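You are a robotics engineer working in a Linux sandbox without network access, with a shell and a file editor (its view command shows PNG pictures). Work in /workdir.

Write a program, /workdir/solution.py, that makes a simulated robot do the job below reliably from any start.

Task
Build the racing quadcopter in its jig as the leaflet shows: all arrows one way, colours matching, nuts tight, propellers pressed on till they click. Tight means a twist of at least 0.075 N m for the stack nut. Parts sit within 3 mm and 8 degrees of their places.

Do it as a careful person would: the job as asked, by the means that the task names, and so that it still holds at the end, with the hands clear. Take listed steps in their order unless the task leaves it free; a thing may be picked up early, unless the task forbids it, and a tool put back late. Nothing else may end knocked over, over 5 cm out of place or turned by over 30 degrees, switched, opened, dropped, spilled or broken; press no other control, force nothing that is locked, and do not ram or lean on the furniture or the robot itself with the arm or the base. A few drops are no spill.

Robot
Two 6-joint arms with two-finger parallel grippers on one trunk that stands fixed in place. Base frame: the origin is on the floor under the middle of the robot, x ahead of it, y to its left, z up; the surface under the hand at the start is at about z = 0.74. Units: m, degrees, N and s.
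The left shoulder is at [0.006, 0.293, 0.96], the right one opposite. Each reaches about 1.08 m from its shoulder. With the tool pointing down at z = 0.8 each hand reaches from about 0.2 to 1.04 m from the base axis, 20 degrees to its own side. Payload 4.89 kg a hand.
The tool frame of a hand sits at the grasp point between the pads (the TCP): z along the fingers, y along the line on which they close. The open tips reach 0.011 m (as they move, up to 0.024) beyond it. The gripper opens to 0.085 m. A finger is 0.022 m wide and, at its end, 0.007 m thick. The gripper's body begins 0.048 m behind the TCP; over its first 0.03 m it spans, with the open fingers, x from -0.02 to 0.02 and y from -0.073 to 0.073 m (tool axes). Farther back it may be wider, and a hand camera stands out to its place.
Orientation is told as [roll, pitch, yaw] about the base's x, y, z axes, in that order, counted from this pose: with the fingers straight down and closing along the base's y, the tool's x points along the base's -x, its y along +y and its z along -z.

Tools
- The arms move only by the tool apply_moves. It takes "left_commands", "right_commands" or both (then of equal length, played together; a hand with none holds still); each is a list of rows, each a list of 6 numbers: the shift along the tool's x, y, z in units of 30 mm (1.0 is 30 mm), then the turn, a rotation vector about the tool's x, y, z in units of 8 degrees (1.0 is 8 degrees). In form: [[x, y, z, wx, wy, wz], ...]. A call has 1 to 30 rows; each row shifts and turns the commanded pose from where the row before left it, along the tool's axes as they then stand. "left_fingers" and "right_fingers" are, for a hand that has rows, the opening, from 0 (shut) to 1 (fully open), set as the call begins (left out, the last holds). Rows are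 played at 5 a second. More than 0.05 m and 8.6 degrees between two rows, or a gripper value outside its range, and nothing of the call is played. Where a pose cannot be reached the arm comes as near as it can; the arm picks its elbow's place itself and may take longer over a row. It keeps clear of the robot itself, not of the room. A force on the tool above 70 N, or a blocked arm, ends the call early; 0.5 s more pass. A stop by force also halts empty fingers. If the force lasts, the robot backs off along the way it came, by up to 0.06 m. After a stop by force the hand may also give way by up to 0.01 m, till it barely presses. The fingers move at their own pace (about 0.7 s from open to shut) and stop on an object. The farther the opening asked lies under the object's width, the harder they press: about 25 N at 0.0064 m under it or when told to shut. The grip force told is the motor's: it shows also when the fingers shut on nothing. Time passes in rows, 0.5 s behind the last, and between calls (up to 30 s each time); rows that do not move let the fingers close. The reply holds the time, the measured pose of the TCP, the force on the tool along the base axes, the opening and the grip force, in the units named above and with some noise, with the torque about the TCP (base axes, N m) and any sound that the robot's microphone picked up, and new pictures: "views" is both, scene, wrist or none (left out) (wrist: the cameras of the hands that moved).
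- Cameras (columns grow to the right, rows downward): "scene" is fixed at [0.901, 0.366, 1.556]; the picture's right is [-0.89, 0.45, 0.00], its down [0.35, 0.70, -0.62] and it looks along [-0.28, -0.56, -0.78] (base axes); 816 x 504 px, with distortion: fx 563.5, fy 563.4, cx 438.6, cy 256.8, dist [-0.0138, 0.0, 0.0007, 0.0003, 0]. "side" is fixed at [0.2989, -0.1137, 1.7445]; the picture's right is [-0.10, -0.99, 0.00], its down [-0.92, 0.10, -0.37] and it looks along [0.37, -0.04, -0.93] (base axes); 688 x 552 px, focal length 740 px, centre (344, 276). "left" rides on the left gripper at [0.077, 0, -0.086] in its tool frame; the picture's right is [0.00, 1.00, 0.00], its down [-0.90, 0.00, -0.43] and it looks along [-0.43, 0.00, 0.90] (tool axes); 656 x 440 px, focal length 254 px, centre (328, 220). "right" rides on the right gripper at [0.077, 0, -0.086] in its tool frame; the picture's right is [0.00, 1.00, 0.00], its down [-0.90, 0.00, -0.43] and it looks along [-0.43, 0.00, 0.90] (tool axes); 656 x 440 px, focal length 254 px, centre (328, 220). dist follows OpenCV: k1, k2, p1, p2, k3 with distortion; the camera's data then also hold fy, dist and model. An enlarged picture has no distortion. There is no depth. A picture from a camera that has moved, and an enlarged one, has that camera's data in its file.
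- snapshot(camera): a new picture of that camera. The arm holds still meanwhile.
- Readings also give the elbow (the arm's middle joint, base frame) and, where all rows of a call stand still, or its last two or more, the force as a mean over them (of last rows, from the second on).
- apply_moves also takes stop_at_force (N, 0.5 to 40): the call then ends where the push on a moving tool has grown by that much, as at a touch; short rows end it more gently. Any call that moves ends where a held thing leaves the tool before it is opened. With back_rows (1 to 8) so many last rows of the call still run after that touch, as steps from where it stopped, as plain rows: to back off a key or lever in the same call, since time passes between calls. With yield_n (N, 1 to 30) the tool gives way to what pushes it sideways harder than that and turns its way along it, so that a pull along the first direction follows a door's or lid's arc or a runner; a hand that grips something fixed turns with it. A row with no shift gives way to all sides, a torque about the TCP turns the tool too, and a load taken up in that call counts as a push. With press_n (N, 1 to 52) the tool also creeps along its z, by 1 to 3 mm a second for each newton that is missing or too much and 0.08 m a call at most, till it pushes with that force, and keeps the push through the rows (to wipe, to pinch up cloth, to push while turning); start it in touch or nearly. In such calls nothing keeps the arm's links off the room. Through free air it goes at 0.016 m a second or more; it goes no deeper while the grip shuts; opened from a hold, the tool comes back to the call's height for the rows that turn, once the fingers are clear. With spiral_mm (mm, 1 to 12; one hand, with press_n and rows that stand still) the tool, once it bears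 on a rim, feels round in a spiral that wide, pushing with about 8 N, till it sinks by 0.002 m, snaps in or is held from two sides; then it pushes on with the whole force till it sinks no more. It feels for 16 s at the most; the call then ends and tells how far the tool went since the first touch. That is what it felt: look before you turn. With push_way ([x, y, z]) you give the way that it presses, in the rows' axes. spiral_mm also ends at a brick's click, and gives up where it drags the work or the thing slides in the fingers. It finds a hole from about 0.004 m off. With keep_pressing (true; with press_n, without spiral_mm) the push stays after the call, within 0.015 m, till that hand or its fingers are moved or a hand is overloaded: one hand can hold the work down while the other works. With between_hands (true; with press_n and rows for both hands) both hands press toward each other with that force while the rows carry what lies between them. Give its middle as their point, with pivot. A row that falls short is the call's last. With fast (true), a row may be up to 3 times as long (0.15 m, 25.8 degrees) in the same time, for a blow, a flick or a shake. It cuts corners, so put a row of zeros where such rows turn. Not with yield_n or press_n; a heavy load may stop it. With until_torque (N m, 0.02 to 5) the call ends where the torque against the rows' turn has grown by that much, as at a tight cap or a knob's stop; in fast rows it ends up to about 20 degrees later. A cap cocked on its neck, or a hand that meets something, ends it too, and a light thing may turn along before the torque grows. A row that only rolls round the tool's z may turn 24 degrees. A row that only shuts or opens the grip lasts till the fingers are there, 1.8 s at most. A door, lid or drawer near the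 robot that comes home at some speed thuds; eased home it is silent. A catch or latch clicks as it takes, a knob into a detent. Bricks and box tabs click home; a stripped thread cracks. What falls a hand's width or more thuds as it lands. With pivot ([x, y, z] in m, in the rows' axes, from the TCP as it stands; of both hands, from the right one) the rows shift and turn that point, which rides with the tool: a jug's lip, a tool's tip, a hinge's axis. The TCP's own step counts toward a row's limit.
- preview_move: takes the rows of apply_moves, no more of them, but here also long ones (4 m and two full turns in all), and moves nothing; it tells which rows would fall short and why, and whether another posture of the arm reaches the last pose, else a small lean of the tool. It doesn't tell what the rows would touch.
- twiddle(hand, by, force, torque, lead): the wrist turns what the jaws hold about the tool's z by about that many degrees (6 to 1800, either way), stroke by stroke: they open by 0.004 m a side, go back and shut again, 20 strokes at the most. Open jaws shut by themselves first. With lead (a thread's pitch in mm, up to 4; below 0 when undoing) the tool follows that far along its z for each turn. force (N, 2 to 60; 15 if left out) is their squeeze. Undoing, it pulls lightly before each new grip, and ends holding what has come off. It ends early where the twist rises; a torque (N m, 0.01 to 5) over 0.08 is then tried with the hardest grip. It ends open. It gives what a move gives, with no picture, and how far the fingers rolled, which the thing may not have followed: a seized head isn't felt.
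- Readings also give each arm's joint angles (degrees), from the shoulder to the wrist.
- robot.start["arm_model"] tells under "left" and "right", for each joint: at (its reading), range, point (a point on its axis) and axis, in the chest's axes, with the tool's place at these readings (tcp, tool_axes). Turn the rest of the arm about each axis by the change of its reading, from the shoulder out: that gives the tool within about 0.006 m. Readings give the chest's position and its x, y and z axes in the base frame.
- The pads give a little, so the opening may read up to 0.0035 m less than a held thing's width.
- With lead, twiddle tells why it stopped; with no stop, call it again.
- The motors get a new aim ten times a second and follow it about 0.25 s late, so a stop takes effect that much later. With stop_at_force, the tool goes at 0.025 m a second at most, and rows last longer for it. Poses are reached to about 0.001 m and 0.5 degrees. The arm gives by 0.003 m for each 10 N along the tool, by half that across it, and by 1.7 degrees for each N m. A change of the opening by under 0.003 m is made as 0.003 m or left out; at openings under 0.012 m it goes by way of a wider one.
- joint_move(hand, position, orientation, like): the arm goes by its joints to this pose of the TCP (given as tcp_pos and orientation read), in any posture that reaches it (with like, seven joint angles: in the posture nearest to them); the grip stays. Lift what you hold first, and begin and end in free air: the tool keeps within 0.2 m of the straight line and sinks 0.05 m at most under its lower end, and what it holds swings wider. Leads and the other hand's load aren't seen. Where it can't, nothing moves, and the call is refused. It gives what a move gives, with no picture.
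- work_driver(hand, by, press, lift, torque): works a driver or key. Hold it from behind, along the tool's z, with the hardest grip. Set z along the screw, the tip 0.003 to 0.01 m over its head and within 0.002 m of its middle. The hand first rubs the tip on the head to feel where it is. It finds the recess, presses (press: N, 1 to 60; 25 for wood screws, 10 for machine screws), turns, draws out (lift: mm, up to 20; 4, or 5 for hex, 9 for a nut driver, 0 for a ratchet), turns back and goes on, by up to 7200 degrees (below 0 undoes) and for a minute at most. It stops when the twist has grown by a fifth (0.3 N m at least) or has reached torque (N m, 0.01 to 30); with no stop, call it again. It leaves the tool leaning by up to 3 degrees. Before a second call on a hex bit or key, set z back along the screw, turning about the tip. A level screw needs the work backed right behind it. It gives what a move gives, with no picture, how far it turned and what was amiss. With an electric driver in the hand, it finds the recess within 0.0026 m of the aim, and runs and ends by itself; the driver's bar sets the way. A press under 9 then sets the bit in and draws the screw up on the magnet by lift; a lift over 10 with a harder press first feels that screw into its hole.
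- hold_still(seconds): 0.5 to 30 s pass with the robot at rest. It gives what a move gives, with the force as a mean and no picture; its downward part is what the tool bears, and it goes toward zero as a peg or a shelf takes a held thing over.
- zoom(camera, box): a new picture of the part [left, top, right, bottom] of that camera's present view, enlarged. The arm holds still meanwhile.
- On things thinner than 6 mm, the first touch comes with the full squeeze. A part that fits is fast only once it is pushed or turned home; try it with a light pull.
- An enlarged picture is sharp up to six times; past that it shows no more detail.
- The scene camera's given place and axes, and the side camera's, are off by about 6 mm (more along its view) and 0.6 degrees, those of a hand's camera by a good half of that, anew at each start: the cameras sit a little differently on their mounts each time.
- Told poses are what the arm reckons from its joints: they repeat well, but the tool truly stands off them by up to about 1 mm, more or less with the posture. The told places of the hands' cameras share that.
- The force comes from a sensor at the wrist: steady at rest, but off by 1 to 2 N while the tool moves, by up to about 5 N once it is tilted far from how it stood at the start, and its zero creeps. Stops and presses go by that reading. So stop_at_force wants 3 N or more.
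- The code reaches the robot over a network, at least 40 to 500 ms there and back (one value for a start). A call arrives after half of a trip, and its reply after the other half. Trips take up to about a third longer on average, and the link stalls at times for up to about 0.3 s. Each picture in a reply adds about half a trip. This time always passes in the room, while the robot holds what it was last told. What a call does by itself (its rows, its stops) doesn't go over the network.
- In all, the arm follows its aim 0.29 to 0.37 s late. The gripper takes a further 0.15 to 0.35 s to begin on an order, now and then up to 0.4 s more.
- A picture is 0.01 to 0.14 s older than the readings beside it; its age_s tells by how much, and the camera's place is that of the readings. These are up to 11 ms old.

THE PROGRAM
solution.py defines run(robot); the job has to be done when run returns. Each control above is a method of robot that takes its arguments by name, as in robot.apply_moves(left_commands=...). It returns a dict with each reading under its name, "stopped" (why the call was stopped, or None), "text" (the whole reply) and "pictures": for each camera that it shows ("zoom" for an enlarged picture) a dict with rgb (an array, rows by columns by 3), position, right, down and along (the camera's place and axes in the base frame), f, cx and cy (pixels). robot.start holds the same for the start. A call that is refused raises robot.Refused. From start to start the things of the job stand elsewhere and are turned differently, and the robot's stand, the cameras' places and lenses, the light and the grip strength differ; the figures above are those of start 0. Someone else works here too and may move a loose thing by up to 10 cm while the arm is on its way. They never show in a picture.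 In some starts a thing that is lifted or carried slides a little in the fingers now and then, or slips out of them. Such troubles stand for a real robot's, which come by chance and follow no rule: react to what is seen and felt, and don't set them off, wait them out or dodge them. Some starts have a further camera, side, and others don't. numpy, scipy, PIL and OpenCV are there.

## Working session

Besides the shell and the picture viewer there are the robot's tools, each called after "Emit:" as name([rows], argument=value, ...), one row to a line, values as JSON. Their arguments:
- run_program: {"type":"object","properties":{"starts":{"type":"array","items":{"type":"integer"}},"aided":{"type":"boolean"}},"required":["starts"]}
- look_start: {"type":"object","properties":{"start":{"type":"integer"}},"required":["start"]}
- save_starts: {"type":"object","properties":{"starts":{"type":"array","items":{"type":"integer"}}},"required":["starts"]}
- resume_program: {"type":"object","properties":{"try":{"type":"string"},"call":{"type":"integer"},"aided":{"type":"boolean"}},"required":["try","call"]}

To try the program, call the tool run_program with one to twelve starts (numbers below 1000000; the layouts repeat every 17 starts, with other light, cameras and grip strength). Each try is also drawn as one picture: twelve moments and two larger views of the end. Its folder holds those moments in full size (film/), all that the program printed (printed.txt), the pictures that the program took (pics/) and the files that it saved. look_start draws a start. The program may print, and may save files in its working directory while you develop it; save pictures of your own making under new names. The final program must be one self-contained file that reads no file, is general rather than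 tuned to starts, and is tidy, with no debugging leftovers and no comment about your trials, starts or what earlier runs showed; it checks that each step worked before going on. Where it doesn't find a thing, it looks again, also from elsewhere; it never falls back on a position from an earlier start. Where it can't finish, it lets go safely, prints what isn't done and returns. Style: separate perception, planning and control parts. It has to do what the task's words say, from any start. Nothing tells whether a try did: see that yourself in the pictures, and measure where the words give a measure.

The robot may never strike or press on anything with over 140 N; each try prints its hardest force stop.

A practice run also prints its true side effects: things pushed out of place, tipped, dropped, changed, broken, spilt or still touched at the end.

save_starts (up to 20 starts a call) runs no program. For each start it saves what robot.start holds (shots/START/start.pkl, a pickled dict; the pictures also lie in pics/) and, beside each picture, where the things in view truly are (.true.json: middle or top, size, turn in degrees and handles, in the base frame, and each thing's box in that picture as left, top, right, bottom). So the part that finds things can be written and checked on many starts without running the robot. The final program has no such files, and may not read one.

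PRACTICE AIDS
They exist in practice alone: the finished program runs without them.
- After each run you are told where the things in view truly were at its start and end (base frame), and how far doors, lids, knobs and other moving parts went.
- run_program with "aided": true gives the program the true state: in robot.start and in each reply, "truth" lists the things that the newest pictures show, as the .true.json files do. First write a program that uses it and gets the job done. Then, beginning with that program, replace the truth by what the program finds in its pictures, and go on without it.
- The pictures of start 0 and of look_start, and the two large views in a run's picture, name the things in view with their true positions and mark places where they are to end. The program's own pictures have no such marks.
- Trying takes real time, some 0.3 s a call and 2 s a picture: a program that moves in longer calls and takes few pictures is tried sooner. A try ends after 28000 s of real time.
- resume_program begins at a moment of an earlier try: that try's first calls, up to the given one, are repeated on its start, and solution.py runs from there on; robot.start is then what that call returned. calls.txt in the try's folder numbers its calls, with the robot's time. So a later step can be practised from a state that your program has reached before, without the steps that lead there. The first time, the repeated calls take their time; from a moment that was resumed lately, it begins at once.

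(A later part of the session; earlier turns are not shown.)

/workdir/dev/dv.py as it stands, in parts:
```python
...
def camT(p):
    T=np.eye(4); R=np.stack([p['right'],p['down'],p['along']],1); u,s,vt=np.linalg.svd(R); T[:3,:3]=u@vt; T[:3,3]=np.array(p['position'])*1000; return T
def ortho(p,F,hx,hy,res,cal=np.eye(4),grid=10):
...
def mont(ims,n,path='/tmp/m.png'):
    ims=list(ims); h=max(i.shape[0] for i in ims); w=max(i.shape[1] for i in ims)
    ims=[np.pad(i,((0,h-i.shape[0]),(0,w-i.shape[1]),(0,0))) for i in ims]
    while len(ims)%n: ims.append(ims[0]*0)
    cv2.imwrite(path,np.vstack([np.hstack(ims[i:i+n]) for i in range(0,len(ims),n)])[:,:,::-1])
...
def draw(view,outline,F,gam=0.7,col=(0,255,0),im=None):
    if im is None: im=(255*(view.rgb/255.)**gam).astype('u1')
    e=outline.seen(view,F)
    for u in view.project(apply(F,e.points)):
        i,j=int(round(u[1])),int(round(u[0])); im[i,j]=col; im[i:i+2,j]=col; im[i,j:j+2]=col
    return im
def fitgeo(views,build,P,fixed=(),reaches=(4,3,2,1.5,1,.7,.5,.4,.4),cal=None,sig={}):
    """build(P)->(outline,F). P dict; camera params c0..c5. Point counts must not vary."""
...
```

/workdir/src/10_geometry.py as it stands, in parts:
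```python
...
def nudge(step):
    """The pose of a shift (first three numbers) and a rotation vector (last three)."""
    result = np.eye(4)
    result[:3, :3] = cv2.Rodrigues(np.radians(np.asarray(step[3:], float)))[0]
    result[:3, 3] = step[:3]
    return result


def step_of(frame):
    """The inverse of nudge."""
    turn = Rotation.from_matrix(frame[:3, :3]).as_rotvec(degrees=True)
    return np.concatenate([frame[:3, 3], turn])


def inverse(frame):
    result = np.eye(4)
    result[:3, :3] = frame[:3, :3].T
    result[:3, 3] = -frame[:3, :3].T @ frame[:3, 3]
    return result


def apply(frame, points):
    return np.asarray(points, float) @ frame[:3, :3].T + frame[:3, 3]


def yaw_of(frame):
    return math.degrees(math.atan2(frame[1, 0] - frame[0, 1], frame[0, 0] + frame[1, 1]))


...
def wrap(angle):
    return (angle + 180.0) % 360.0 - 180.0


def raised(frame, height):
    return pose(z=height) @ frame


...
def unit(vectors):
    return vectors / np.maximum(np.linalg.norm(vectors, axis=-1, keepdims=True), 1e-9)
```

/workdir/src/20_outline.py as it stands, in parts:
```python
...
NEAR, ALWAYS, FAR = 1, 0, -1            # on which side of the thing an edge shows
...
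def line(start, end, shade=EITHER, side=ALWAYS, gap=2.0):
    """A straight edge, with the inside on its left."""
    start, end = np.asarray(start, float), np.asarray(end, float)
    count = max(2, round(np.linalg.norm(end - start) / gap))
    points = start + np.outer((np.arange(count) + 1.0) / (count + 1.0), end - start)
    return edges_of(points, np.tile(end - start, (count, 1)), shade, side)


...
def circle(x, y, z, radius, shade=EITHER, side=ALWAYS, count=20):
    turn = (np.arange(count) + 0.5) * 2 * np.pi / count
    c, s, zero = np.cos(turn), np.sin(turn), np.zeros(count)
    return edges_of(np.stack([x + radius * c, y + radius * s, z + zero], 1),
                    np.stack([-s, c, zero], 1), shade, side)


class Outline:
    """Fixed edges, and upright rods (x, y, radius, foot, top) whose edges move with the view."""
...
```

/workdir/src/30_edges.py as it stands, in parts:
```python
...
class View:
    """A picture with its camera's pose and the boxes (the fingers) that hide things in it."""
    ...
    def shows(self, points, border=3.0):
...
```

View /tmp/m.png

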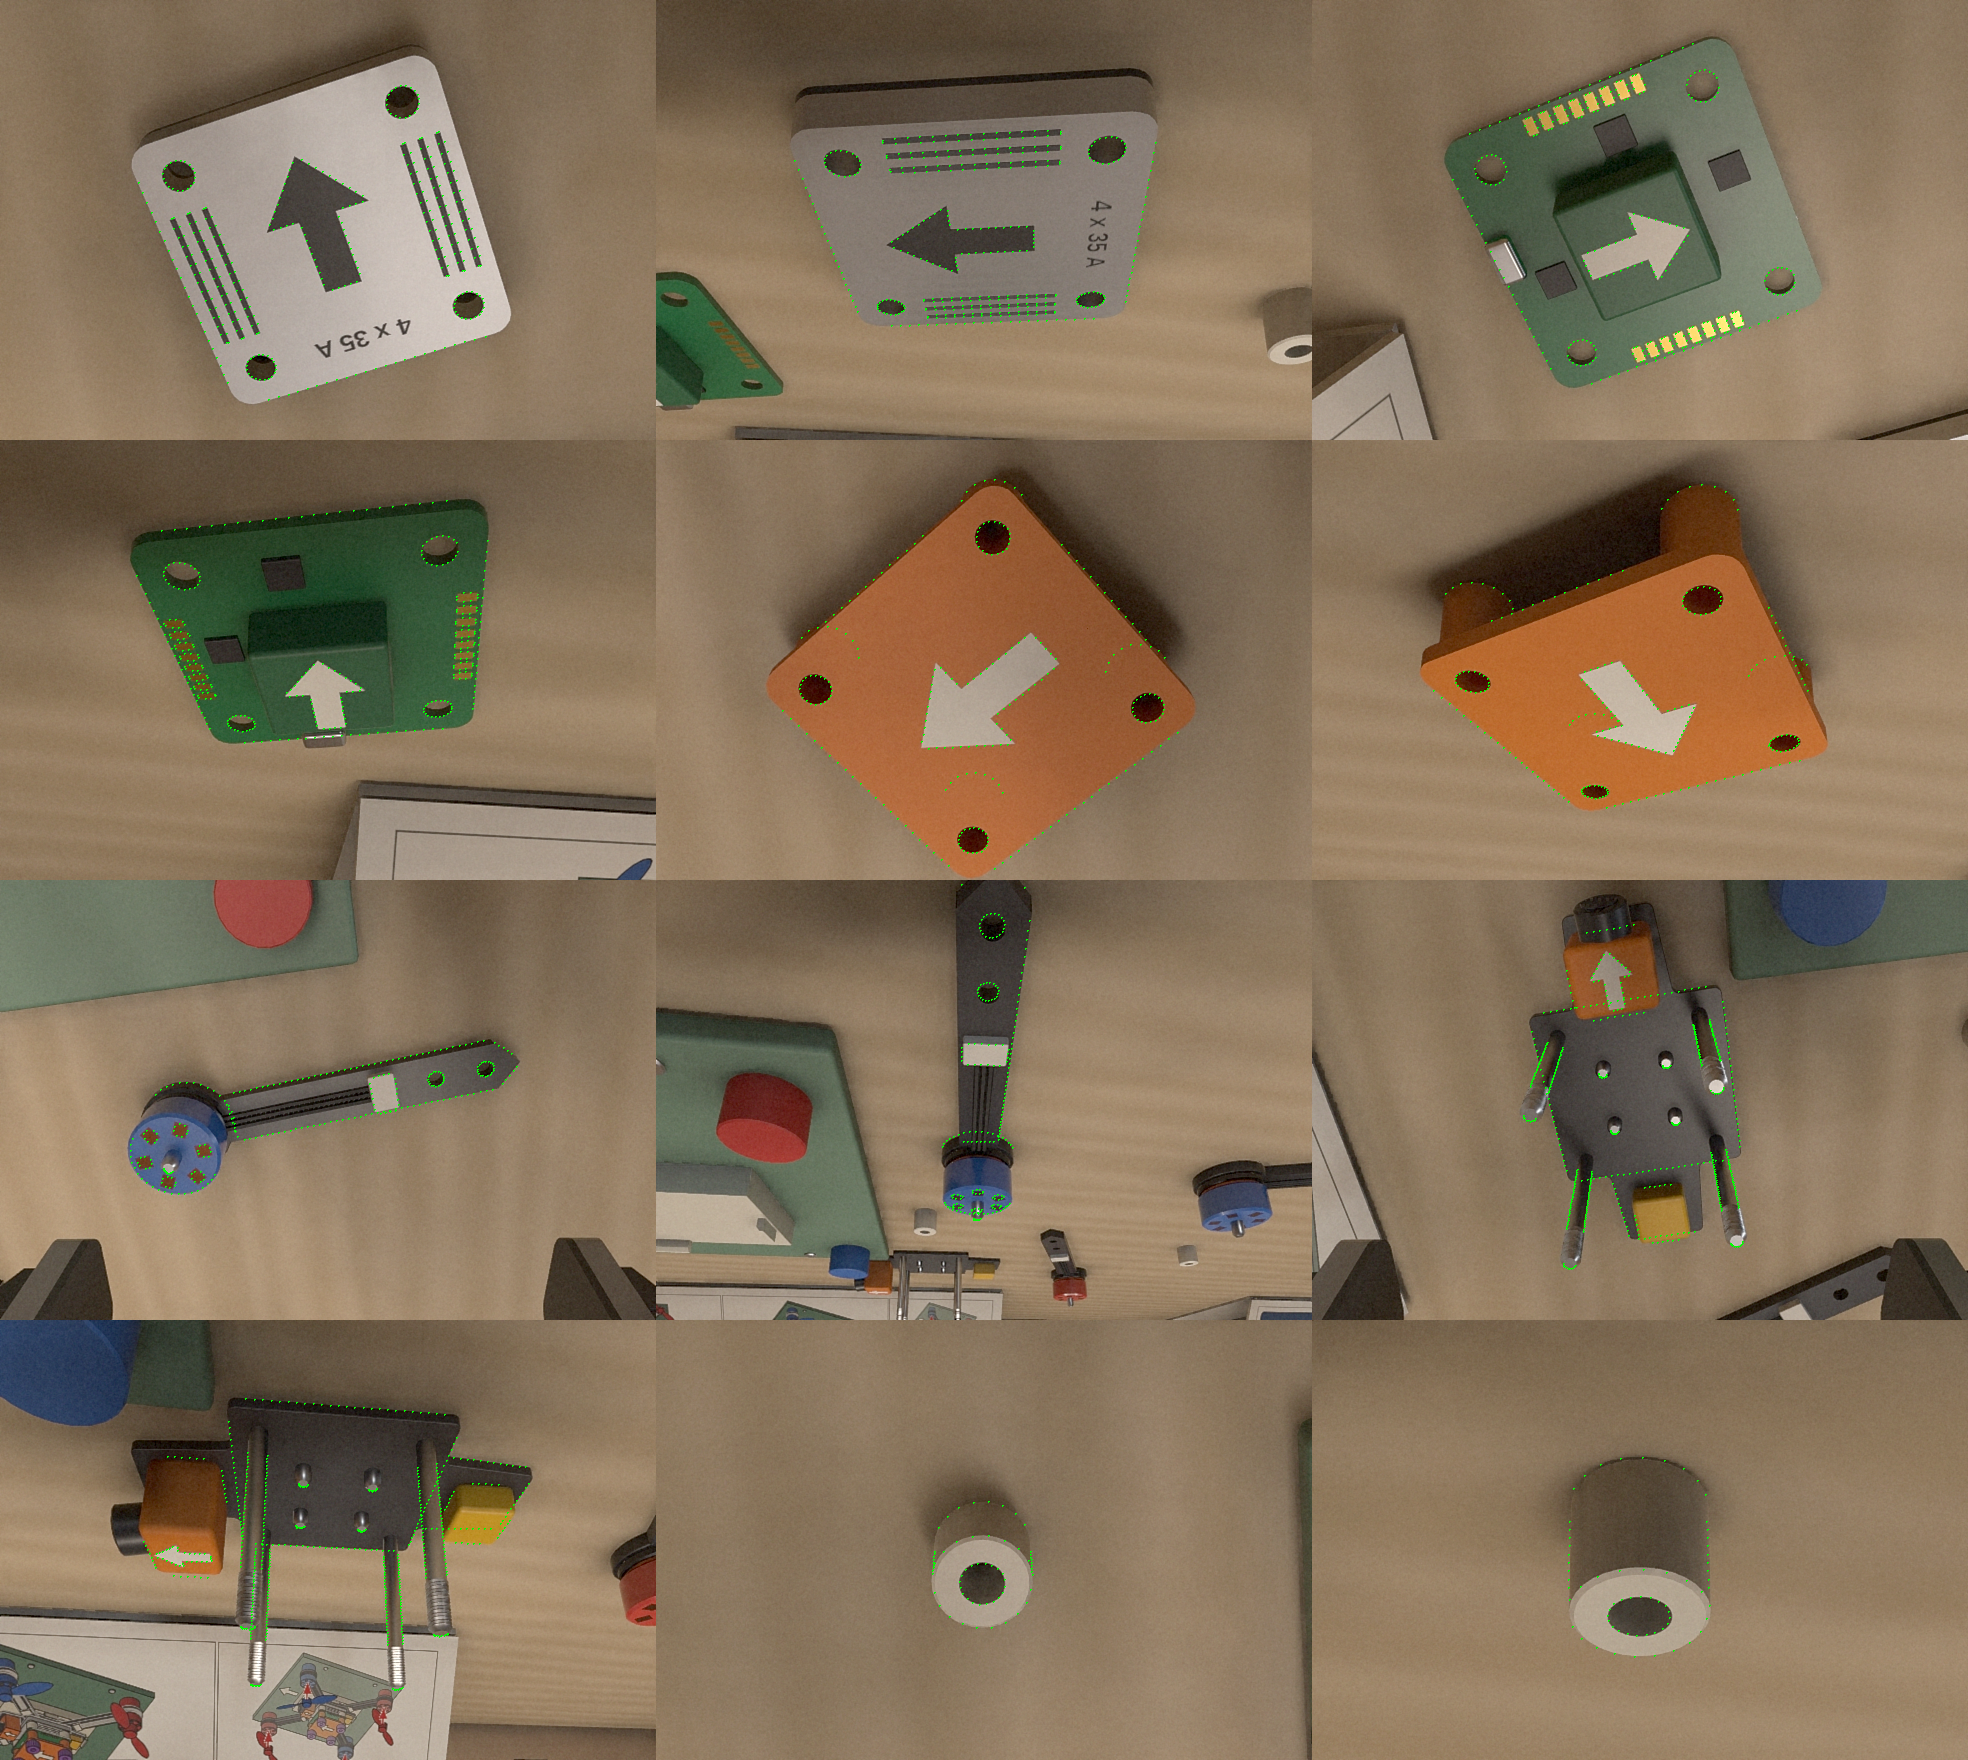

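```bash
cd /workdir
cat > src/00_head.py <<'E'
"""Builds the racing quadcopter in its jig, step by step as the leaflet shows.

The hand cameras are calibrated on the jig and survey the table. The right hand fits every
part; a part that it cannot take as it lies is first moved to a free spot by either hand.
Parts are found by fitting their outlines to the edges in the pictures.
"""
import math
from collections import namedtuple

import cv2
import numpy as np
from scipy.spatial.transform import Rotation
E
cat > src/60_hand.py <<'E'
# ======================================================================================
# Control: moving a hand and taking its pictures
# ======================================================================================

class Trouble(Exception):
    """A step did not work out."""


class Rig:
    """The robot and its latest readings."""

    def __init__(self, robot):
        self.robot = robot
        self.readings = dict(robot.start)
        self.left, self.right = Hand(self, "left"), Hand(self, "right")

    def call(self, name, **arguments):
        try:
            reply = getattr(self.robot, name)(**arguments)
        except self.robot.Refused as refusal:
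            raise Trouble(f"{name} was refused: {refusal}") from refusal
        self.readings.update(reply)
        return reply

    def other(self, hand):
        return self.left if hand is self.right else self.right


class Hand:
    """One hand. Its pose has z up along the fingers and its camera on the side of -x."""

    def __init__(self, rig, side):
        self.rig, self.side = rig, side
        self.arm = Arm(rig.readings["arm_model"][side], rig.readings["chest position"])
        self.aim = self.pose
        self.correction = np.eye(4)

    def reading(self, name):
        return self.rig.readings[f"{self.side}_{name}"]

    @property
    def pose(self):
        result = pose(*(1000.0 * np.asarray(self.reading("tcp_pos"))))
        result[:3, :3] = Rotation.from_euler("xyz", self.reading("orientation"), True).as_matrix()
        return result

    @property
    def width(self):
        return 1000.0 * self.reading("grip_width")

    @property
    def force(self):
        return np.asarray(self.reading("contact_force"), float)

    def play(self, steps, opening=None, **options):
        """Plays steps, given in the hand's axes, as one call."""
        rows = [(np.asarray(step) * ROW_UNITS).tolist() for step in steps]
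        options[f"{self.side}_commands"] = rows
        if opening is not None:
            options[f"{self.side}_fingers"] = float(np.clip(opening / FULL_OPENING, 0.0, 1.0))
        reply = self.rig.call("apply_moves", **options)
        for step in steps:
            self.aim = self.aim @ nudge(step)
        if reply["stopped"] or "press_n" in options:
            self.aim = self.pose
        return reply

    def move(self, *goals, opening=None, stride=40.0, **options):
        """Goes through the goals in straight lines. Returns why it was stopped, or None."""
        steps, last = [], self.aim
        for goal in goals:
            for point in self.arm.path(last, goal, stride):
                steps.append(step_of(inverse(last) @ point))
                last = point
        for first in range(0, len(steps), MOST_ROWS):
            reply = self.play(steps[first:first + MOST_ROWS], opening, **options)
            opening = None
            if reply["stopped"]:
                return reply["stopped"]
        return None

    def set_fingers(self, opening):
        return self.play([np.zeros(6)] * 4, opening)

    def rest(self):
        """Stands still for a moment, which gives a steady force reading."""
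        self.rig.call("hold_still", seconds=0.5)
        return self.force

    def look(self, points=None):
        """A picture, enlarged as far as still shows all the points."""
        width, height = PICTURE_SIZE
        box = [0.0, 0.0, float(width), float(height)]
        if points is not None:
            seen = apply(inverse(self.pose @ CAMERA @ self.correction), points)
            pixels = FOCAL_LENGTH * seen[:, :2] / np.maximum(seen[:, 2:], 10.0) + PICTURE_SIZE / 2
            low, high = np.clip([pixels.min(0), pixels.max(0)], 0, PICTURE_SIZE)
            half = PICTURE_SIZE / 2 * np.clip(((high - low) / PICTURE_SIZE).max(), 1 / 6, 1)
            middle = np.clip((low + high) / 2, half, PICTURE_SIZE - half)
            box = [float(edge) for edge in (*(middle - half), *(middle + half))]
        if box[2] - box[0] > 0.95 * width:
            picture = self.rig.call("snapshot", camera=self.side)["pictures"][self.side]
        else:
            picture = self.rig.call("zoom", camera=self.side, box=box)["pictures"]["zoom"]
        view = View(picture, self.correction)
        view.hand = view.told @ inverse(CAMERA)
        view.blinds = placed_boxes(view.hand, gripper_boxes(self.width + 1.0, grow=1.0))
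        return view
E
cat > src/15_robot.py <<'E'
# ======================================================================================
# The robot's shape
# ======================================================================================

FULL_OPENING = 85.0
MOST_ROWS = 30
ROW_UNITS = np.array([-1 / 30, 1 / 30, -1 / 30, -1 / 8, 1 / 8, -1 / 8])
PICTURE_SIZE = np.array([656, 440])
FOCAL_LENGTH = 253.8
CAMERA = pose(-76.8, 0.0, 86.3) @ nudge([0, 0, 0, 0, 154.45, 0]) @ pose(yaw=-90.0) @ pose(yaw=180.0)


def tip_depth(opening):
    """How far the finger tips reach beyond the grasp point."""
    return math.sqrt(57.15 ** 2 - (opening / 2 - 5.0) ** 2) - 32.6


def box(x0, x1, y0, y1, z0, z1):
    low, high = np.array([x0, y0, z0], float), np.array([x1, y1, z1], float)
    return (low + high) / 2, np.abs(high - low) / 2


def placed_boxes(frame, boxes):
    return [(frame @ pose(*middle), half) for middle, half in boxes]


def gripper_boxes(opening, grow=0.0):
    """Boxes round the fingers and the palm, in the hand's axes."""
    inner, tip = opening / 2, -tip_depth(opening)
    boxes = [box(-38, 38, -45, 45, 62, 140)]
    for sign in (1, -1):
        boxes += [box(-11, 11, sign * inner, sign * (inner + 7.5), tip, tip + 38),
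                  box(-8, 8, sign * (inner + 7), sign * (inner + 15), tip + 6, tip + 38),
                  box(-20, 20, sign * min(inner, 25), sign * (inner + 32), tip + 38, 80)]
    return [(middle, half + grow) for middle, half in boxes]


class Arm:
    """What an arm can reach, from the robot's own arm model."""

    ROLL_RANGE = 170.0

    def __init__(self, model, chest):
        points = 1000.0 * (np.array(model["point"]) + chest)
        across = np.array(model["axis"][1])
        tcp = 1000.0 * (np.array(model["tcp"]) + chest)

        def in_plane(vector):
            return float(np.linalg.norm(vector - (vector @ across) * across))

        self.base = points[0]
        self.offset = float((points[6] - points[0]) @ across)
        self.length = in_plane(points[3] - points[1]) + in_plane(points[4] - points[3])
        self.wrist = in_plane(points[6] - points[5]) / math.sqrt(2.0)
        self.tool = self.wrist + float(np.linalg.norm(tcp - points[6]))

    def heading(self, frame):
        """The way that the arm's plane points while the hand is at frame."""
        x, y, _ = frame[:3, 3] + self.tool * frame[:3, 2] - self.base
        aside = math.asin(np.clip(self.offset / math.hypot(x, y), -1, 1))
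        return math.degrees(math.atan2(y, x) - aside)

    def roll(self, frame):
        return wrap(yaw_of(frame) - self.heading(frame))

    def spare(self, frame):
        """How much farther the arm could stretch at this pose; below zero it is out of reach."""
        plane = pose(*self.base, self.heading(frame))
        hand = inverse(plane) @ frame
        wrist = hand[:3, 3] + self.tool * hand[:3, 2] \
            - self.wrist * unit(np.cross([0.0, 1.0, 0.0], hand[:3, 2]))
        stretch = math.hypot(wrist[0], wrist[2])
        return min(self.length - 6.0 - stretch, stretch - 135.0)

    def reaches(self, frame, spare=0.0):
        return self.spare(frame) > spare and abs(self.roll(frame)) < self.ROLL_RANGE

    def path(self, start, goal, stride):
        """Poses from start to goal, with the wrist rolling the way that its joint allows."""
        def parts(frame):
            lean = frame @ pose(yaw=-yaw_of(frame))
            return np.append(step_of(lean), self.heading(frame) + self.roll(frame))

        a, b = parts(start), parts(goal)
        turn = np.linalg.norm(b[3:6] - a[3:6]) + abs(b[6] - a[6])
        count = max(1, math.ceil(np.linalg.norm(b[:3] - a[:3]) / stride), math.ceil(turn / 8.0))
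        between = [a + (b - a) * (index + 1) / count for index in range(count)]
        return [nudge(values[:6]) @ pose(yaw=values[6]) for values in between]
E
cat > dev/build.py <<'E'
import glob,sys,os
os.chdir('/workdir')
extra=sys.argv[1:]
files=sorted(glob.glob('src/*.py'))
s='\n\n'.join(open(f).read() for f in files+extra)
open('solution.py','w').write(s)
compile(s,'solution.py','exec')
print('built',len(s.splitlines()),'lines')
E
cat > dev/trace.py <<'E'
import pickle as _pk, time as _tm, os as _os
_LOG=[]; _call=Rig.call; _N=[0]
def _traced(self,name,**a):
    r=_call(self,name,**a); _N[0]+=1
    h='left' if ('left_commands' in a or a.get('camera')=='left' or a.get('hand')=='left') else 'right'
    if name in('zoom','snapshot'):
        p=list(r['pictures'].values())[0]
        _LOG.append(dict(n=_N[0],side=h,pic={k:v for k,v in p.items() if k!='rgb'},png=cv2.imencode('.png',p['rgb'])[1],width=getattr(self,h).width,correction=getattr(self,h).correction.copy(),read={k:v for k,v in self.readings.items() if k not in('pictures','arm_model','text')}))
        print(f'  #{_N[0]} pic{len(_LOG)-1} {h} f={p["f"]}')
    else:
        H=getattr(self,h); P=H.pose
        std=('time','left_','right_','chest','left joints','right joints')
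        extra=[l for l in r['text'].splitlines() if not l.startswith(std)]
        o={k:v for k,v in a.items() if not k.endswith('commands')}
        print(f'  #{_N[0]} t={r.get("time")} {name[:5]} {h[0]} {len(a.get(h+"_commands",[]))} {({k:(round(v,3) if isinstance(v,float) else v) for k,v in o.items()}) or ""} p={np.round(P[:3,3],1).tolist()} o={H.reading("orientation")} F={H.reading("contact_force")} w={H.width:.1f} g={H.reading("grasp_force")}',*( [r['stopped']] if r['stopped'] else []),*extra)
    return r
Rig.call=_traced
def _save(): _pk.dump(_LOG,open('log.pkl','wb'))
E
cat > dev/e1.py <<'E'
def run(robot):
    rig=Rig(robot); L,R=rig.left,rig.right
    print(vars(R.arm),vars(L.arm),CAMERA)
    for h in (L,R): print(inverse(h.pose)@View(robot.start['pictures'][h.side]).told)
    R.move(pose(620,-200,1000,90)); L.move(pose(620,-30,1000,-90)@nudge([0,0,0,0,-64,0]))
    for w in (85,55,25,0):
        R.set_fingers(w); L.look(apply(R.pose,[(0,80,-30),(0,-80,100)]))
    R.move(pose(620,-200,1000,0),opening=25); L.look(apply(R.pose,[(-120,0,-30),(60,0,140)]))
    L.move(pose(500,350,1050))
    R.move(pose(500,-250,800,0))
    for w in (85,55,30,12):
        R.move(pose(500,-260,740+tip_depth(w)+6),opening=w); R.set_fingers(w); R.look(); R.rest()
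        R.move(pose(500,-260,740+tip_depth(w)-6),stop_at_force=4,stride=1); R.rest(); print(w,tip_depth(w))
        R.move(raised(R.pose,10))
    R.move(pose(500,-260,850),opening=85)
    for P in ((617,-438,749),(532,-556,749)):
        for yaw,pit in ((0,0),(75,0),(-105,0),(-15,-45),(160,-20)):
            R.move(pose(P[0],P[1],840,yaw)@nudge([0,0,0,0,pit,0])); R.look(np.array(P)+[(45,60,0),(-45,-60,0),(45,-60,0),(-45,60,0)])
    _save()
E
python3 dev/build.py dev/trace.py dev/e1.py; python3 - <<'E'
import pickle,numpy as np
exec(open('/workdir/solution.py').read())
d=pickle.load(open('/workdir/shots/0/start.pkl','rb'))
print(np.round(CAMERA,4)); 
for s in('left','right'):
    a=Arm(d['arm_model'][s],d['chest position']); print(vars(a), a.heading(pose(*np.array(d[s+'_tcp_pos'])*1000)))
E
```

```text
built 542 lines
[[ -0.       0.9022   0.4313 -76.8   ]
 [  1.       0.       0.       0.    ]
 [ -0.       0.4313  -0.9022  86.3   ]
 [  0.       0.       0.       1.    ]]
{'base': array([ 60.2, 420. , 960.1]), 'offset': -133.91304000000005, 'length': 816.904975626135, 'wrist': 99.97804078769427, 'tool': 241.97818163269505} -23.05062494351321
{'base': array([  60.2, -420. ,  960.1]), 'offset': 133.99366000000003, 'length': 817.0726730241538, 'wrist': 99.96201724485374, 'tool': 242.06205243133803} -13.603899820300596
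```

Emit:
run_program(starts=[0])

```text
start 0: the program ran to its end; ended at 110 s after 64 calls; force stops 0; side effects: none; picture: runs/005_start0/film.png
truly, at the start (base frame, m): bottom plate middle [0.818, -0.085, 0.766], turned -101.0 degrees; motor arm middle [0.456, -0.094, 0.755], turned 73.0 degrees; spacer sleeve middle [0.622, 0.19, 0.746], turned -41.0 degrees; motor arm middle [0.688, 0.129, 0.755], turned -86.0 degrees; spacer sleeve middle [0.783, -0.298, 0.746], turned 159.0 degrees; motor arm middle [0.815, 0.016, 0.755], turned 11.0 degrees; spacer sleeve middle [0.721, -0.066, 0.746], turned -89.0 degrees; motor arm middle [0.613, -0.024, 0.755], turned -8.0 degrees; spacer sleeve middle [0.803, 0.102, 0.746], turned -28.0 degrees; speed controller middle [0.745, -0.362, 0.744], turned -91.0 degrees; flight controller middle [0.788, -0.449, 0.746], turned -178.0 degrees; top plate middle [0.493, -0.365, 0.747], turned 21.0 degrees; push-on propeller middle [0.617, -0.438, 0.746], turned 162.0 degrees; stack nut middle [0.688, -0.591, 0.746], turned -9.0 degrees; push-on propeller middle [0.532, -0.556, 0.746], turned 167.0 degrees; stack nut middle [0.543, -0.186, 0.746], turned -10.0 degrees
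truly, at the end (base frame, m): bottom plate middle [0.818, -0.085, 0.766], turned -101.0 degrees; motor arm middle [0.456, -0.094, 0.755], turned 73.0 degrees; spacer sleeve middle [0.622, 0.19, 0.746], turned -41.0 degrees; motor arm middle [0.688, 0.129, 0.755], turned -86.0 degrees; spacer sleeve middle [0.783, -0.298, 0.746], turned 159.0 degrees; motor arm middle [0.815, 0.016, 0.755], turned 11.0 degrees; spacer sleeve middle [0.721, -0.066, 0.746], turned -89.0 degrees; motor arm middle [0.613, -0.024, 0.755], turned -8.0 degrees; spacer sleeve middle [0.803, 0.102, 0.746], turned -28.0 degrees; speed controller middle [0.745, -0.362, 0.744], turned -91.0 degrees; flight controller middle [0.788, -0.449, 0.746], turned -178.0 degrees; top plate middle [0.493, -0.365, 0.747], turned 21.0 degrees; push-on propeller middle [0.617, -0.438, 0.746], turned 162.0 degrees; stack nut middle [0.688, -0.591, 0.746], turned -9.0 degrees; push-on propeller middle [0.532, -0.556, 0.746], turned 167.0 degrees; stack nut middle [0.543, -0.186, 0.746], turned -10.0 degrees
0.2] F=[-0.1, 0.2, 0.2] w=12.3 g=0.0
  #37 t=55.0 apply r 4 {'right_fingers': 0.141} p=[499.9, -260.5, 770.7] o=[0.0, 0.0, 0.2] F=[-0.1, 0.1, -0.1] w=12.3 g=0.0
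  #38 pic8 right f=253.8
  #39 t=56.2 hold_ r 0 {'seconds': 0.5} p=[499.9, -260.5, 770.7] o=[0.0, 0.0, 0.2] F=[-0.1, 0.1, 0.4] w=12.3 g=0.0
  #40 t=58.5 apply r 12 {'stop_at_force': 4} p=[500.4, -260.5, 764.3] o=[0.0, 0.0, 0.2] F=[-0.7, 0.4, 1.6] w=12.3 g=0.1 stopped in row 9 (right hand): the force on the tool changed by as much as was asked; the commanded pose now lies on the row's line, as far along as the tool got stopped in row 9 (right hand): the force on the tool changed by as much as was asked; the commanded pose now lies on the row's line, as far along as the tool got
  #41 t=59.6 hold_ r 0 {'seconds': 0.5} p=[500.5, -260.5, 764.3] o=[0.0, 0.0, 0.2] F=[-0.1, 0.4, 1.1] w=12.3 g=0.1
12 24.54125042384004
  #42 t=60.5 apply r 1  p=[500.2, -260.4, 773.9] o=[0.0, 0.0, 0.2] F=[0.0, 0.7, -0.3] w=12.3 g=0.1
  #43 t=62.4 apply r 2 {'right_fingers': 1.0} p=[499.4, -259.0, 849.5] o=[-0.1, 0.0, -0.1] F=[-0.1, 0.8, -0.4] w=84.9 g=0.2
  #44 t=64.3 apply r 6  p=[616.6, -438.2, 840.3] o=[0.0, 0.0, -0.1] F=[-0.3, -0.2, -0.4] w=84.9 g=0.1
  #45 pic9 right f=951.5
  #46 t=67.2 apply r 10  p=[616.5, -438.1, 840.2] o=[-0.1, 0.0, 74.9] F=[-0.4, 0.7, -0.6] w=84.9 g=0.0
  #47 pic10 right f=649.7
  #48 t=72.6 apply r 23  p=[616.5, -438.2, 840.3] o=[0.1, -0.2, -105.2] F=[-0.6, 0.7, 0.5] w=84.9 g=0.0
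  #49 pic11 right f=647.1
  #50 t=77.0 apply r 17  p=[616.2, -437.8, 840.2] o=[-0.2, -45.2, -15.0] F=[-2.6, -0.3, 0.4] w=84.9 g=0.1
  #51 pic12 right f=575.6
  #52 t=84.0 apply r 30  p=[617.2, -436.0, 840.3] o=[0.7, -19.9, 158.9] F=[0.3, 0.7, 0.2] w=84.9 g=0.1
  #53 pic13 right f=672.2
  #54 t=89.5 apply r 23  p=[530.9, -555.0, 840.0] o=[0.0, 0.1, -0.2] F=[0.8, 0.6, 0.7] w=84.9 g=0.1
  #55 pic14 right f=952.9
  #56 t=92.3 apply r 10  p=[531.0, -555.0, 840.1] o=[0.0, 0.1, 74.6] F=[-0.3, 0.4, 0.2] w=84.9 g=0.0
  #57 pic15 right f=644.8
  #58 t=97.8 apply r 23  p=[531.1, -555.0, 840.2] o=[-0.1, 0.1, -105.4] F=[-0.3, 0.2, 0.3] w=84.9 g=0.2
  #59 pic16 right f=649.7
  #60 t=102.0 apply r 17  p=[530.7, -555.0, 840.4] o=[0.0, -45.0, -15.5] F=[-2.5, -0.3, 0.3] w=84.9 g=0.2
  #61 pic17 right f=584.7
  #62 t=108.9 apply r 30  p=[530.7, -554.8, 839.8] o=[-3.3, -15.5, 171.5] F=[0.7, 0.0, 0.1] w=84.9 g=0.0
  #63 t=110.1 apply r 2  p=[530.7, -555.4, 839.9] o=[0.2, -19.7, 159.3] F=[0.6, 0.6, 0.4] w=84.9 g=0.0
  #64 pic18 right f=671.1
```

```bash
cd /workdir; sed -n 1,14p runs/005_start0/printed.txt | cut -c1-200; grep -E "stop_at|hold_|^[0-9]" runs/005_start0/printed.txt | cut -c1-130; cat >> dev/dv.py <<'E'
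def loadlog(run):
    import glob
    L=pickle.load(open(glob.glob(f'/workdir/runs/{run}*/log.pkl')[0],'rb'))
    for l in L: l['pic']['rgb']=cv2.imdecode(l['png'],1)
    return L
def gam(im,g=.6): return (255*(im/255.)**g).astype('u1')
E
cd dev; python3 - <<'E'
from dv import *
L=loadlog('005')
ims=[]
for i in range(5):
    F=pose(620,-200,1000)@nudge([0,0,0,90,0,0])@pose(0,45,0)
    ims.append(ortho(L[i]['pic'],F,90 if i<4 else 120,85,0.28,grid=10))
mont([gam(i,.7) for i in ims]+[gam(L[7]['pic']['rgb'])],3)
E
```

```text
{'base': array([  60.2, -420. ,  960.1]), 'offset': 133.99366000000003, 'length': 817.0726730241538, 'wrist': 99.96201724485374, 'tool': 242.06205243133803} {'base': array([ 60.2, 420. , 960.1]), 'off
 [ 1.00000000e+00  6.12323400e-17  0.00000000e+00  0.00000000e+00]
 [-2.64094217e-17  4.31298587e-01 -9.02209249e-01  8.63000000e+01]
 [ 0.00000000e+00  0.00000000e+00  0.00000000e+00  1.00000000e+00]]
[[-6.65130472e-04  9.02573560e-01  4.30535164e-01 -7.70487939e+01]
 [ 9.99999738e-01  7.23049176e-04  2.90922332e-05  3.34739045e-01]
 [-2.85040215e-04  4.30535070e-01 -9.02573804e-01  8.64346071e+01]
 [ 0.00000000e+00  0.00000000e+00  0.00000000e+00  1.00000000e+00]]
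[[-9.94237153e-04  9.02206490e-01  4.31303212e-01 -7.65000000e+01]
 [ 9.99999480e-01  9.94237153e-04  2.25431718e-04  5.00000000e-01]
 [-2.25431718e-04  4.31303212e-01 -9.02207010e-01  8.64000000e+01]
 [ 0.00000000e+00  0.00000000e+00  0.00000000e+00  1.00000000e+00]]
  #1 t=3.3 apply r 12  p=[619.3, -199.8, 1000.4] o=[-0.1, -0.1, 90.1] F=[-0.1, -0.3, 0.5] w=85.2 g=0.1
  #2 t=8.0 apply l 20  p=[619.6, -30.5, 999.8] o=[-0.2, -63.9, -89.6] F=[1.2, -0.3, 0.6] w=85.2 g=0.1
  #18 t=30.1 hold_ r 0 {'seconds': 0.5} p=[499.3, -260.0, 757.1] o=[-0.2, 0.1, 0.1] F=[-0.5, -0.1, 0.8] w=85.2 g=0.1
  #19 t=32.5 apply r 12 {'stop_at_force': 4} p=[499.9, -259.7, 750.9] o=[-0.1, 0.1, 0.1] F=[-2.0, 0.0, 1.9] w=85.2 g=0.2 stopped i
  #20 t=33.6 hold_ r 0 {'seconds': 0.5} p=[499.9, -259.7, 750.9] o=[-0.1, 0.1, 0.1] F=[-1.7, -0.2, 1.0] w=85.2 g=0.1
85 10.526239112633043
  #25 t=38.9 hold_ r 0 {'seconds': 0.5} p=[499.7, -259.9, 766.1] o=[0.3, -0.1, 0.1] F=[-0.2, 0.1, -0.4] w=55.2 g=0.0
  #26 t=41.1 apply r 12 {'stop_at_force': 4} p=[499.8, -259.7, 760.0] o=[0.2, -0.1, 0.1] F=[-0.2, 0.1, 0.8] w=55.2 g=0.0 stopped i
  #27 t=42.2 hold_ r 0 {'seconds': 0.5} p=[499.8, -259.8, 760.1] o=[0.2, -0.1, 0.1] F=[-1.0, 0.6, 1.2] w=55.2 g=0.0
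55 19.93448867172878
  #32 t=47.5 hold_ r 0 {'seconds': 0.5} p=[500.2, -260.2, 770.2] o=[0.0, 0.0, -0.3] F=[0.1, 0.5, -0.1] w=30.3 g=0.1
  #33 t=49.8 apply r 12 {'stop_at_force': 4} p=[500.0, -260.5, 763.4] o=[0.0, 0.0, -0.3] F=[0.6, 0.6, 1.5] w=30.3 g=0.1 stopped in
  #34 t=50.8 hold_ r 0 {'seconds': 0.5} p=[500.0, -260.5, 763.4] o=[0.0, 0.0, -0.3] F=[0.3, -0.1, 1.3] w=30.3 g=0.1
30 23.66830813166502
  #39 t=56.2 hold_ r 0 {'seconds': 0.5} p=[499.9, -260.5, 770.7] o=[0.0, 0.0, 0.2] F=[-0.1, 0.1, 0.4] w=12.3 g=0.0
  #40 t=58.5 apply r 12 {'stop_at_force': 4} p=[500.4, -260.5, 764.3] o=[0.0, 0.0, 0.2] F=[-0.7, 0.4, 1.6] w=12.3 g=0.1 stopped in
  #41 t=59.6 hold_ r 0 {'seconds': 0.5} p=[500.5, -260.5, 764.3] o=[0.0, 0.0, 0.2] F=[-0.1, 0.4, 1.1] w=12.3 g=0.1
12 24.54125042384004
```

View /tmp/m.png

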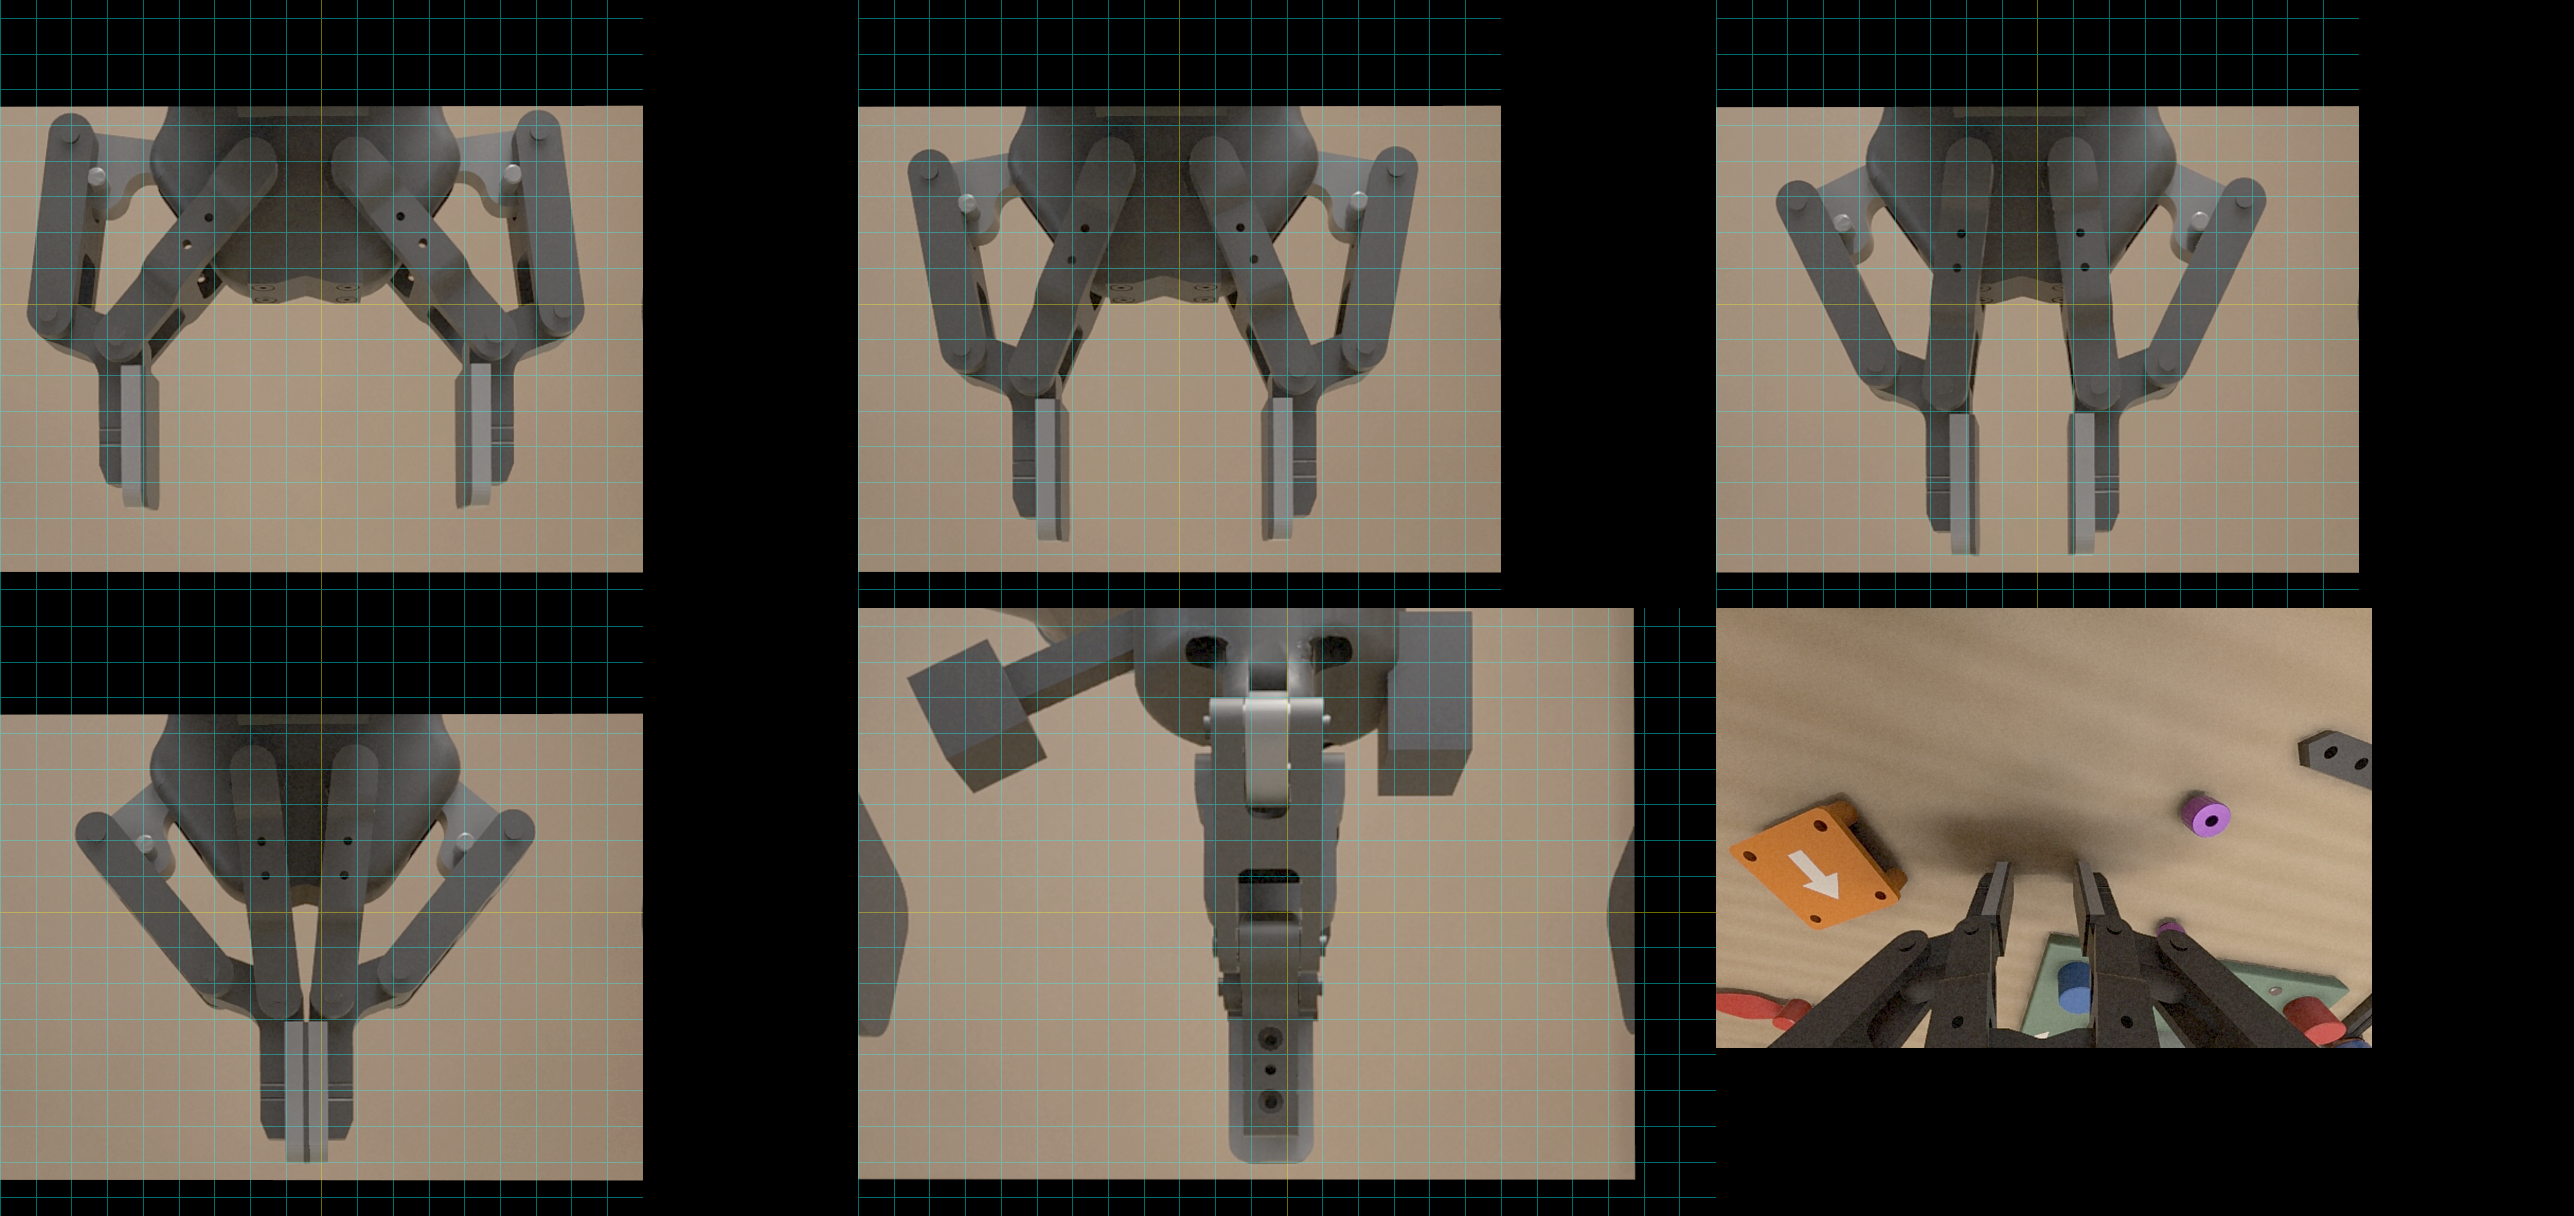

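```bash
cd /workdir/dev; cat > g3.py <<'E'
from dv import *
L=loadlog('005'); P=pickle.load(open('jigP.pkl','rb')); cal=nudge([P['c%d'%i] for i in range(6)])
X=[]
for l in L:
    s=l['side']; H=pose(*np.array(l['read'][s+'_tcp_pos'])*1000); H[:3,:3]=Rotation.from_euler('xyz',l['read'][s+'_orientation'],True).as_matrix()
    T=inverse(H)@camT(l['pic']); X.append([*T[:3,3],np.degrees(np.arcsin(T[0,2]))])
print(np.round(np.mean(X,0),3),np.round(np.std(X,0),3))
rs=[10,16,24,32,40,48,54]
ims=[]
for V,X0,Y0,yaw,sg in (([View(l['pic'],cal) for l in L[9:14]],617.5,-437.5,72,1),([View(l['pic'],cal) for l in L[14:19]],532.5,-555.5,77,-1)):
  def build(P):
    g=type('o',(),P); ps=[circle(0,0,g.z,g.R,0,FAR,30),circle(0,0,g.z0,g.R,0,NEAR,30),circle(0,0,g.z,g.R,0,NEAR,30)]
    for s in (1,-1):
        for i in range(len(rs)-1):
            a,b=rs[i],rs[i+1]
            ps.append(line((s*a,-s*P[f'c{a}_'],g.zb-P[f'd{a}']),(s*b,-s*P[f'c{b}_'],g.zb-P[f'd{b}']),gap=1.9))
            ps.append(line((s*b,s*P[f'c{b}_'],g.zb+P[f'd{b}']),(s*a,s*P[f'c{a}_'],g.zb+P[f'd{a}']),gap=1.9))
    return Outline(ps,[(0,0,g.R,1,12)]),pose(g.X,g.Y,740,g.yaw)
  P=dict(X=X0,Y=Y0,yaw=yaw,z=13,z0=0,R=7.5,zb=7,**{f'c{r}_':c for r,c in zip(rs,(3.5,5,7,7.5,7,5.5,3))},**{f'd{r}':0 for r in rs})
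  P=fitgeo(V,build,P,cal=cal,reaches=(4,3,3,2,2,1.5,1.2,1,1,.7,.5,.4))
  ims+=[draw(V[i],*build(P)) for i in (0,1,3)]
mont(ims,3)
E
python3 g3.py
```

```text
[-76.577   0.151  86.379  25.515] [0.365 0.369 0.194 0.04 ]
X=617.80(0.02) Y=-437.29(0.02) yaw=71.73(0.03) z=12.58(0.05) z0=0.50(0.08) R=7.93(0.02) zb=6.35(0.03) c10_=3.59(0.08) c16_=4.91(0.07) c24_=7.18(0.06) c32_=7.61(0.06) c40_=7.18(0.06) c48_=5.83(0.07) c54_=3.98(0.09) d10=2.93(0.17) d16=3.12(0.13) d24=3.61(0.10) d32=3.32(0.11) d40=2.73(0.11) d48=1.87(0.13) d54=0.99(0.19)
med|r| per view [0.23 0.14 0.06 0.08 0.12]
X=532.19(0.01) Y=-555.32(0.02) yaw=76.45(0.02) z=12.23(0.05) z0=0.05(0.08) R=7.95(0.02) zb=6.09(0.03) c10_=3.50(0.08) c16_=4.97(0.06) c24_=7.20(0.05) c32_=7.67(0.05) c40_=7.26(0.05) c48_=5.86(0.06) c54_=3.94(0.08) d10=-2.73(0.14) d16=-2.97(0.11) d24=-3.47(0.09) d32=-3.25(0.09) d40=-2.64(0.09) d48=-1.83(0.10) d54=-1.34(0.14)
med|r| per view [0.19 0.09 0.07 0.05 0.07]
```

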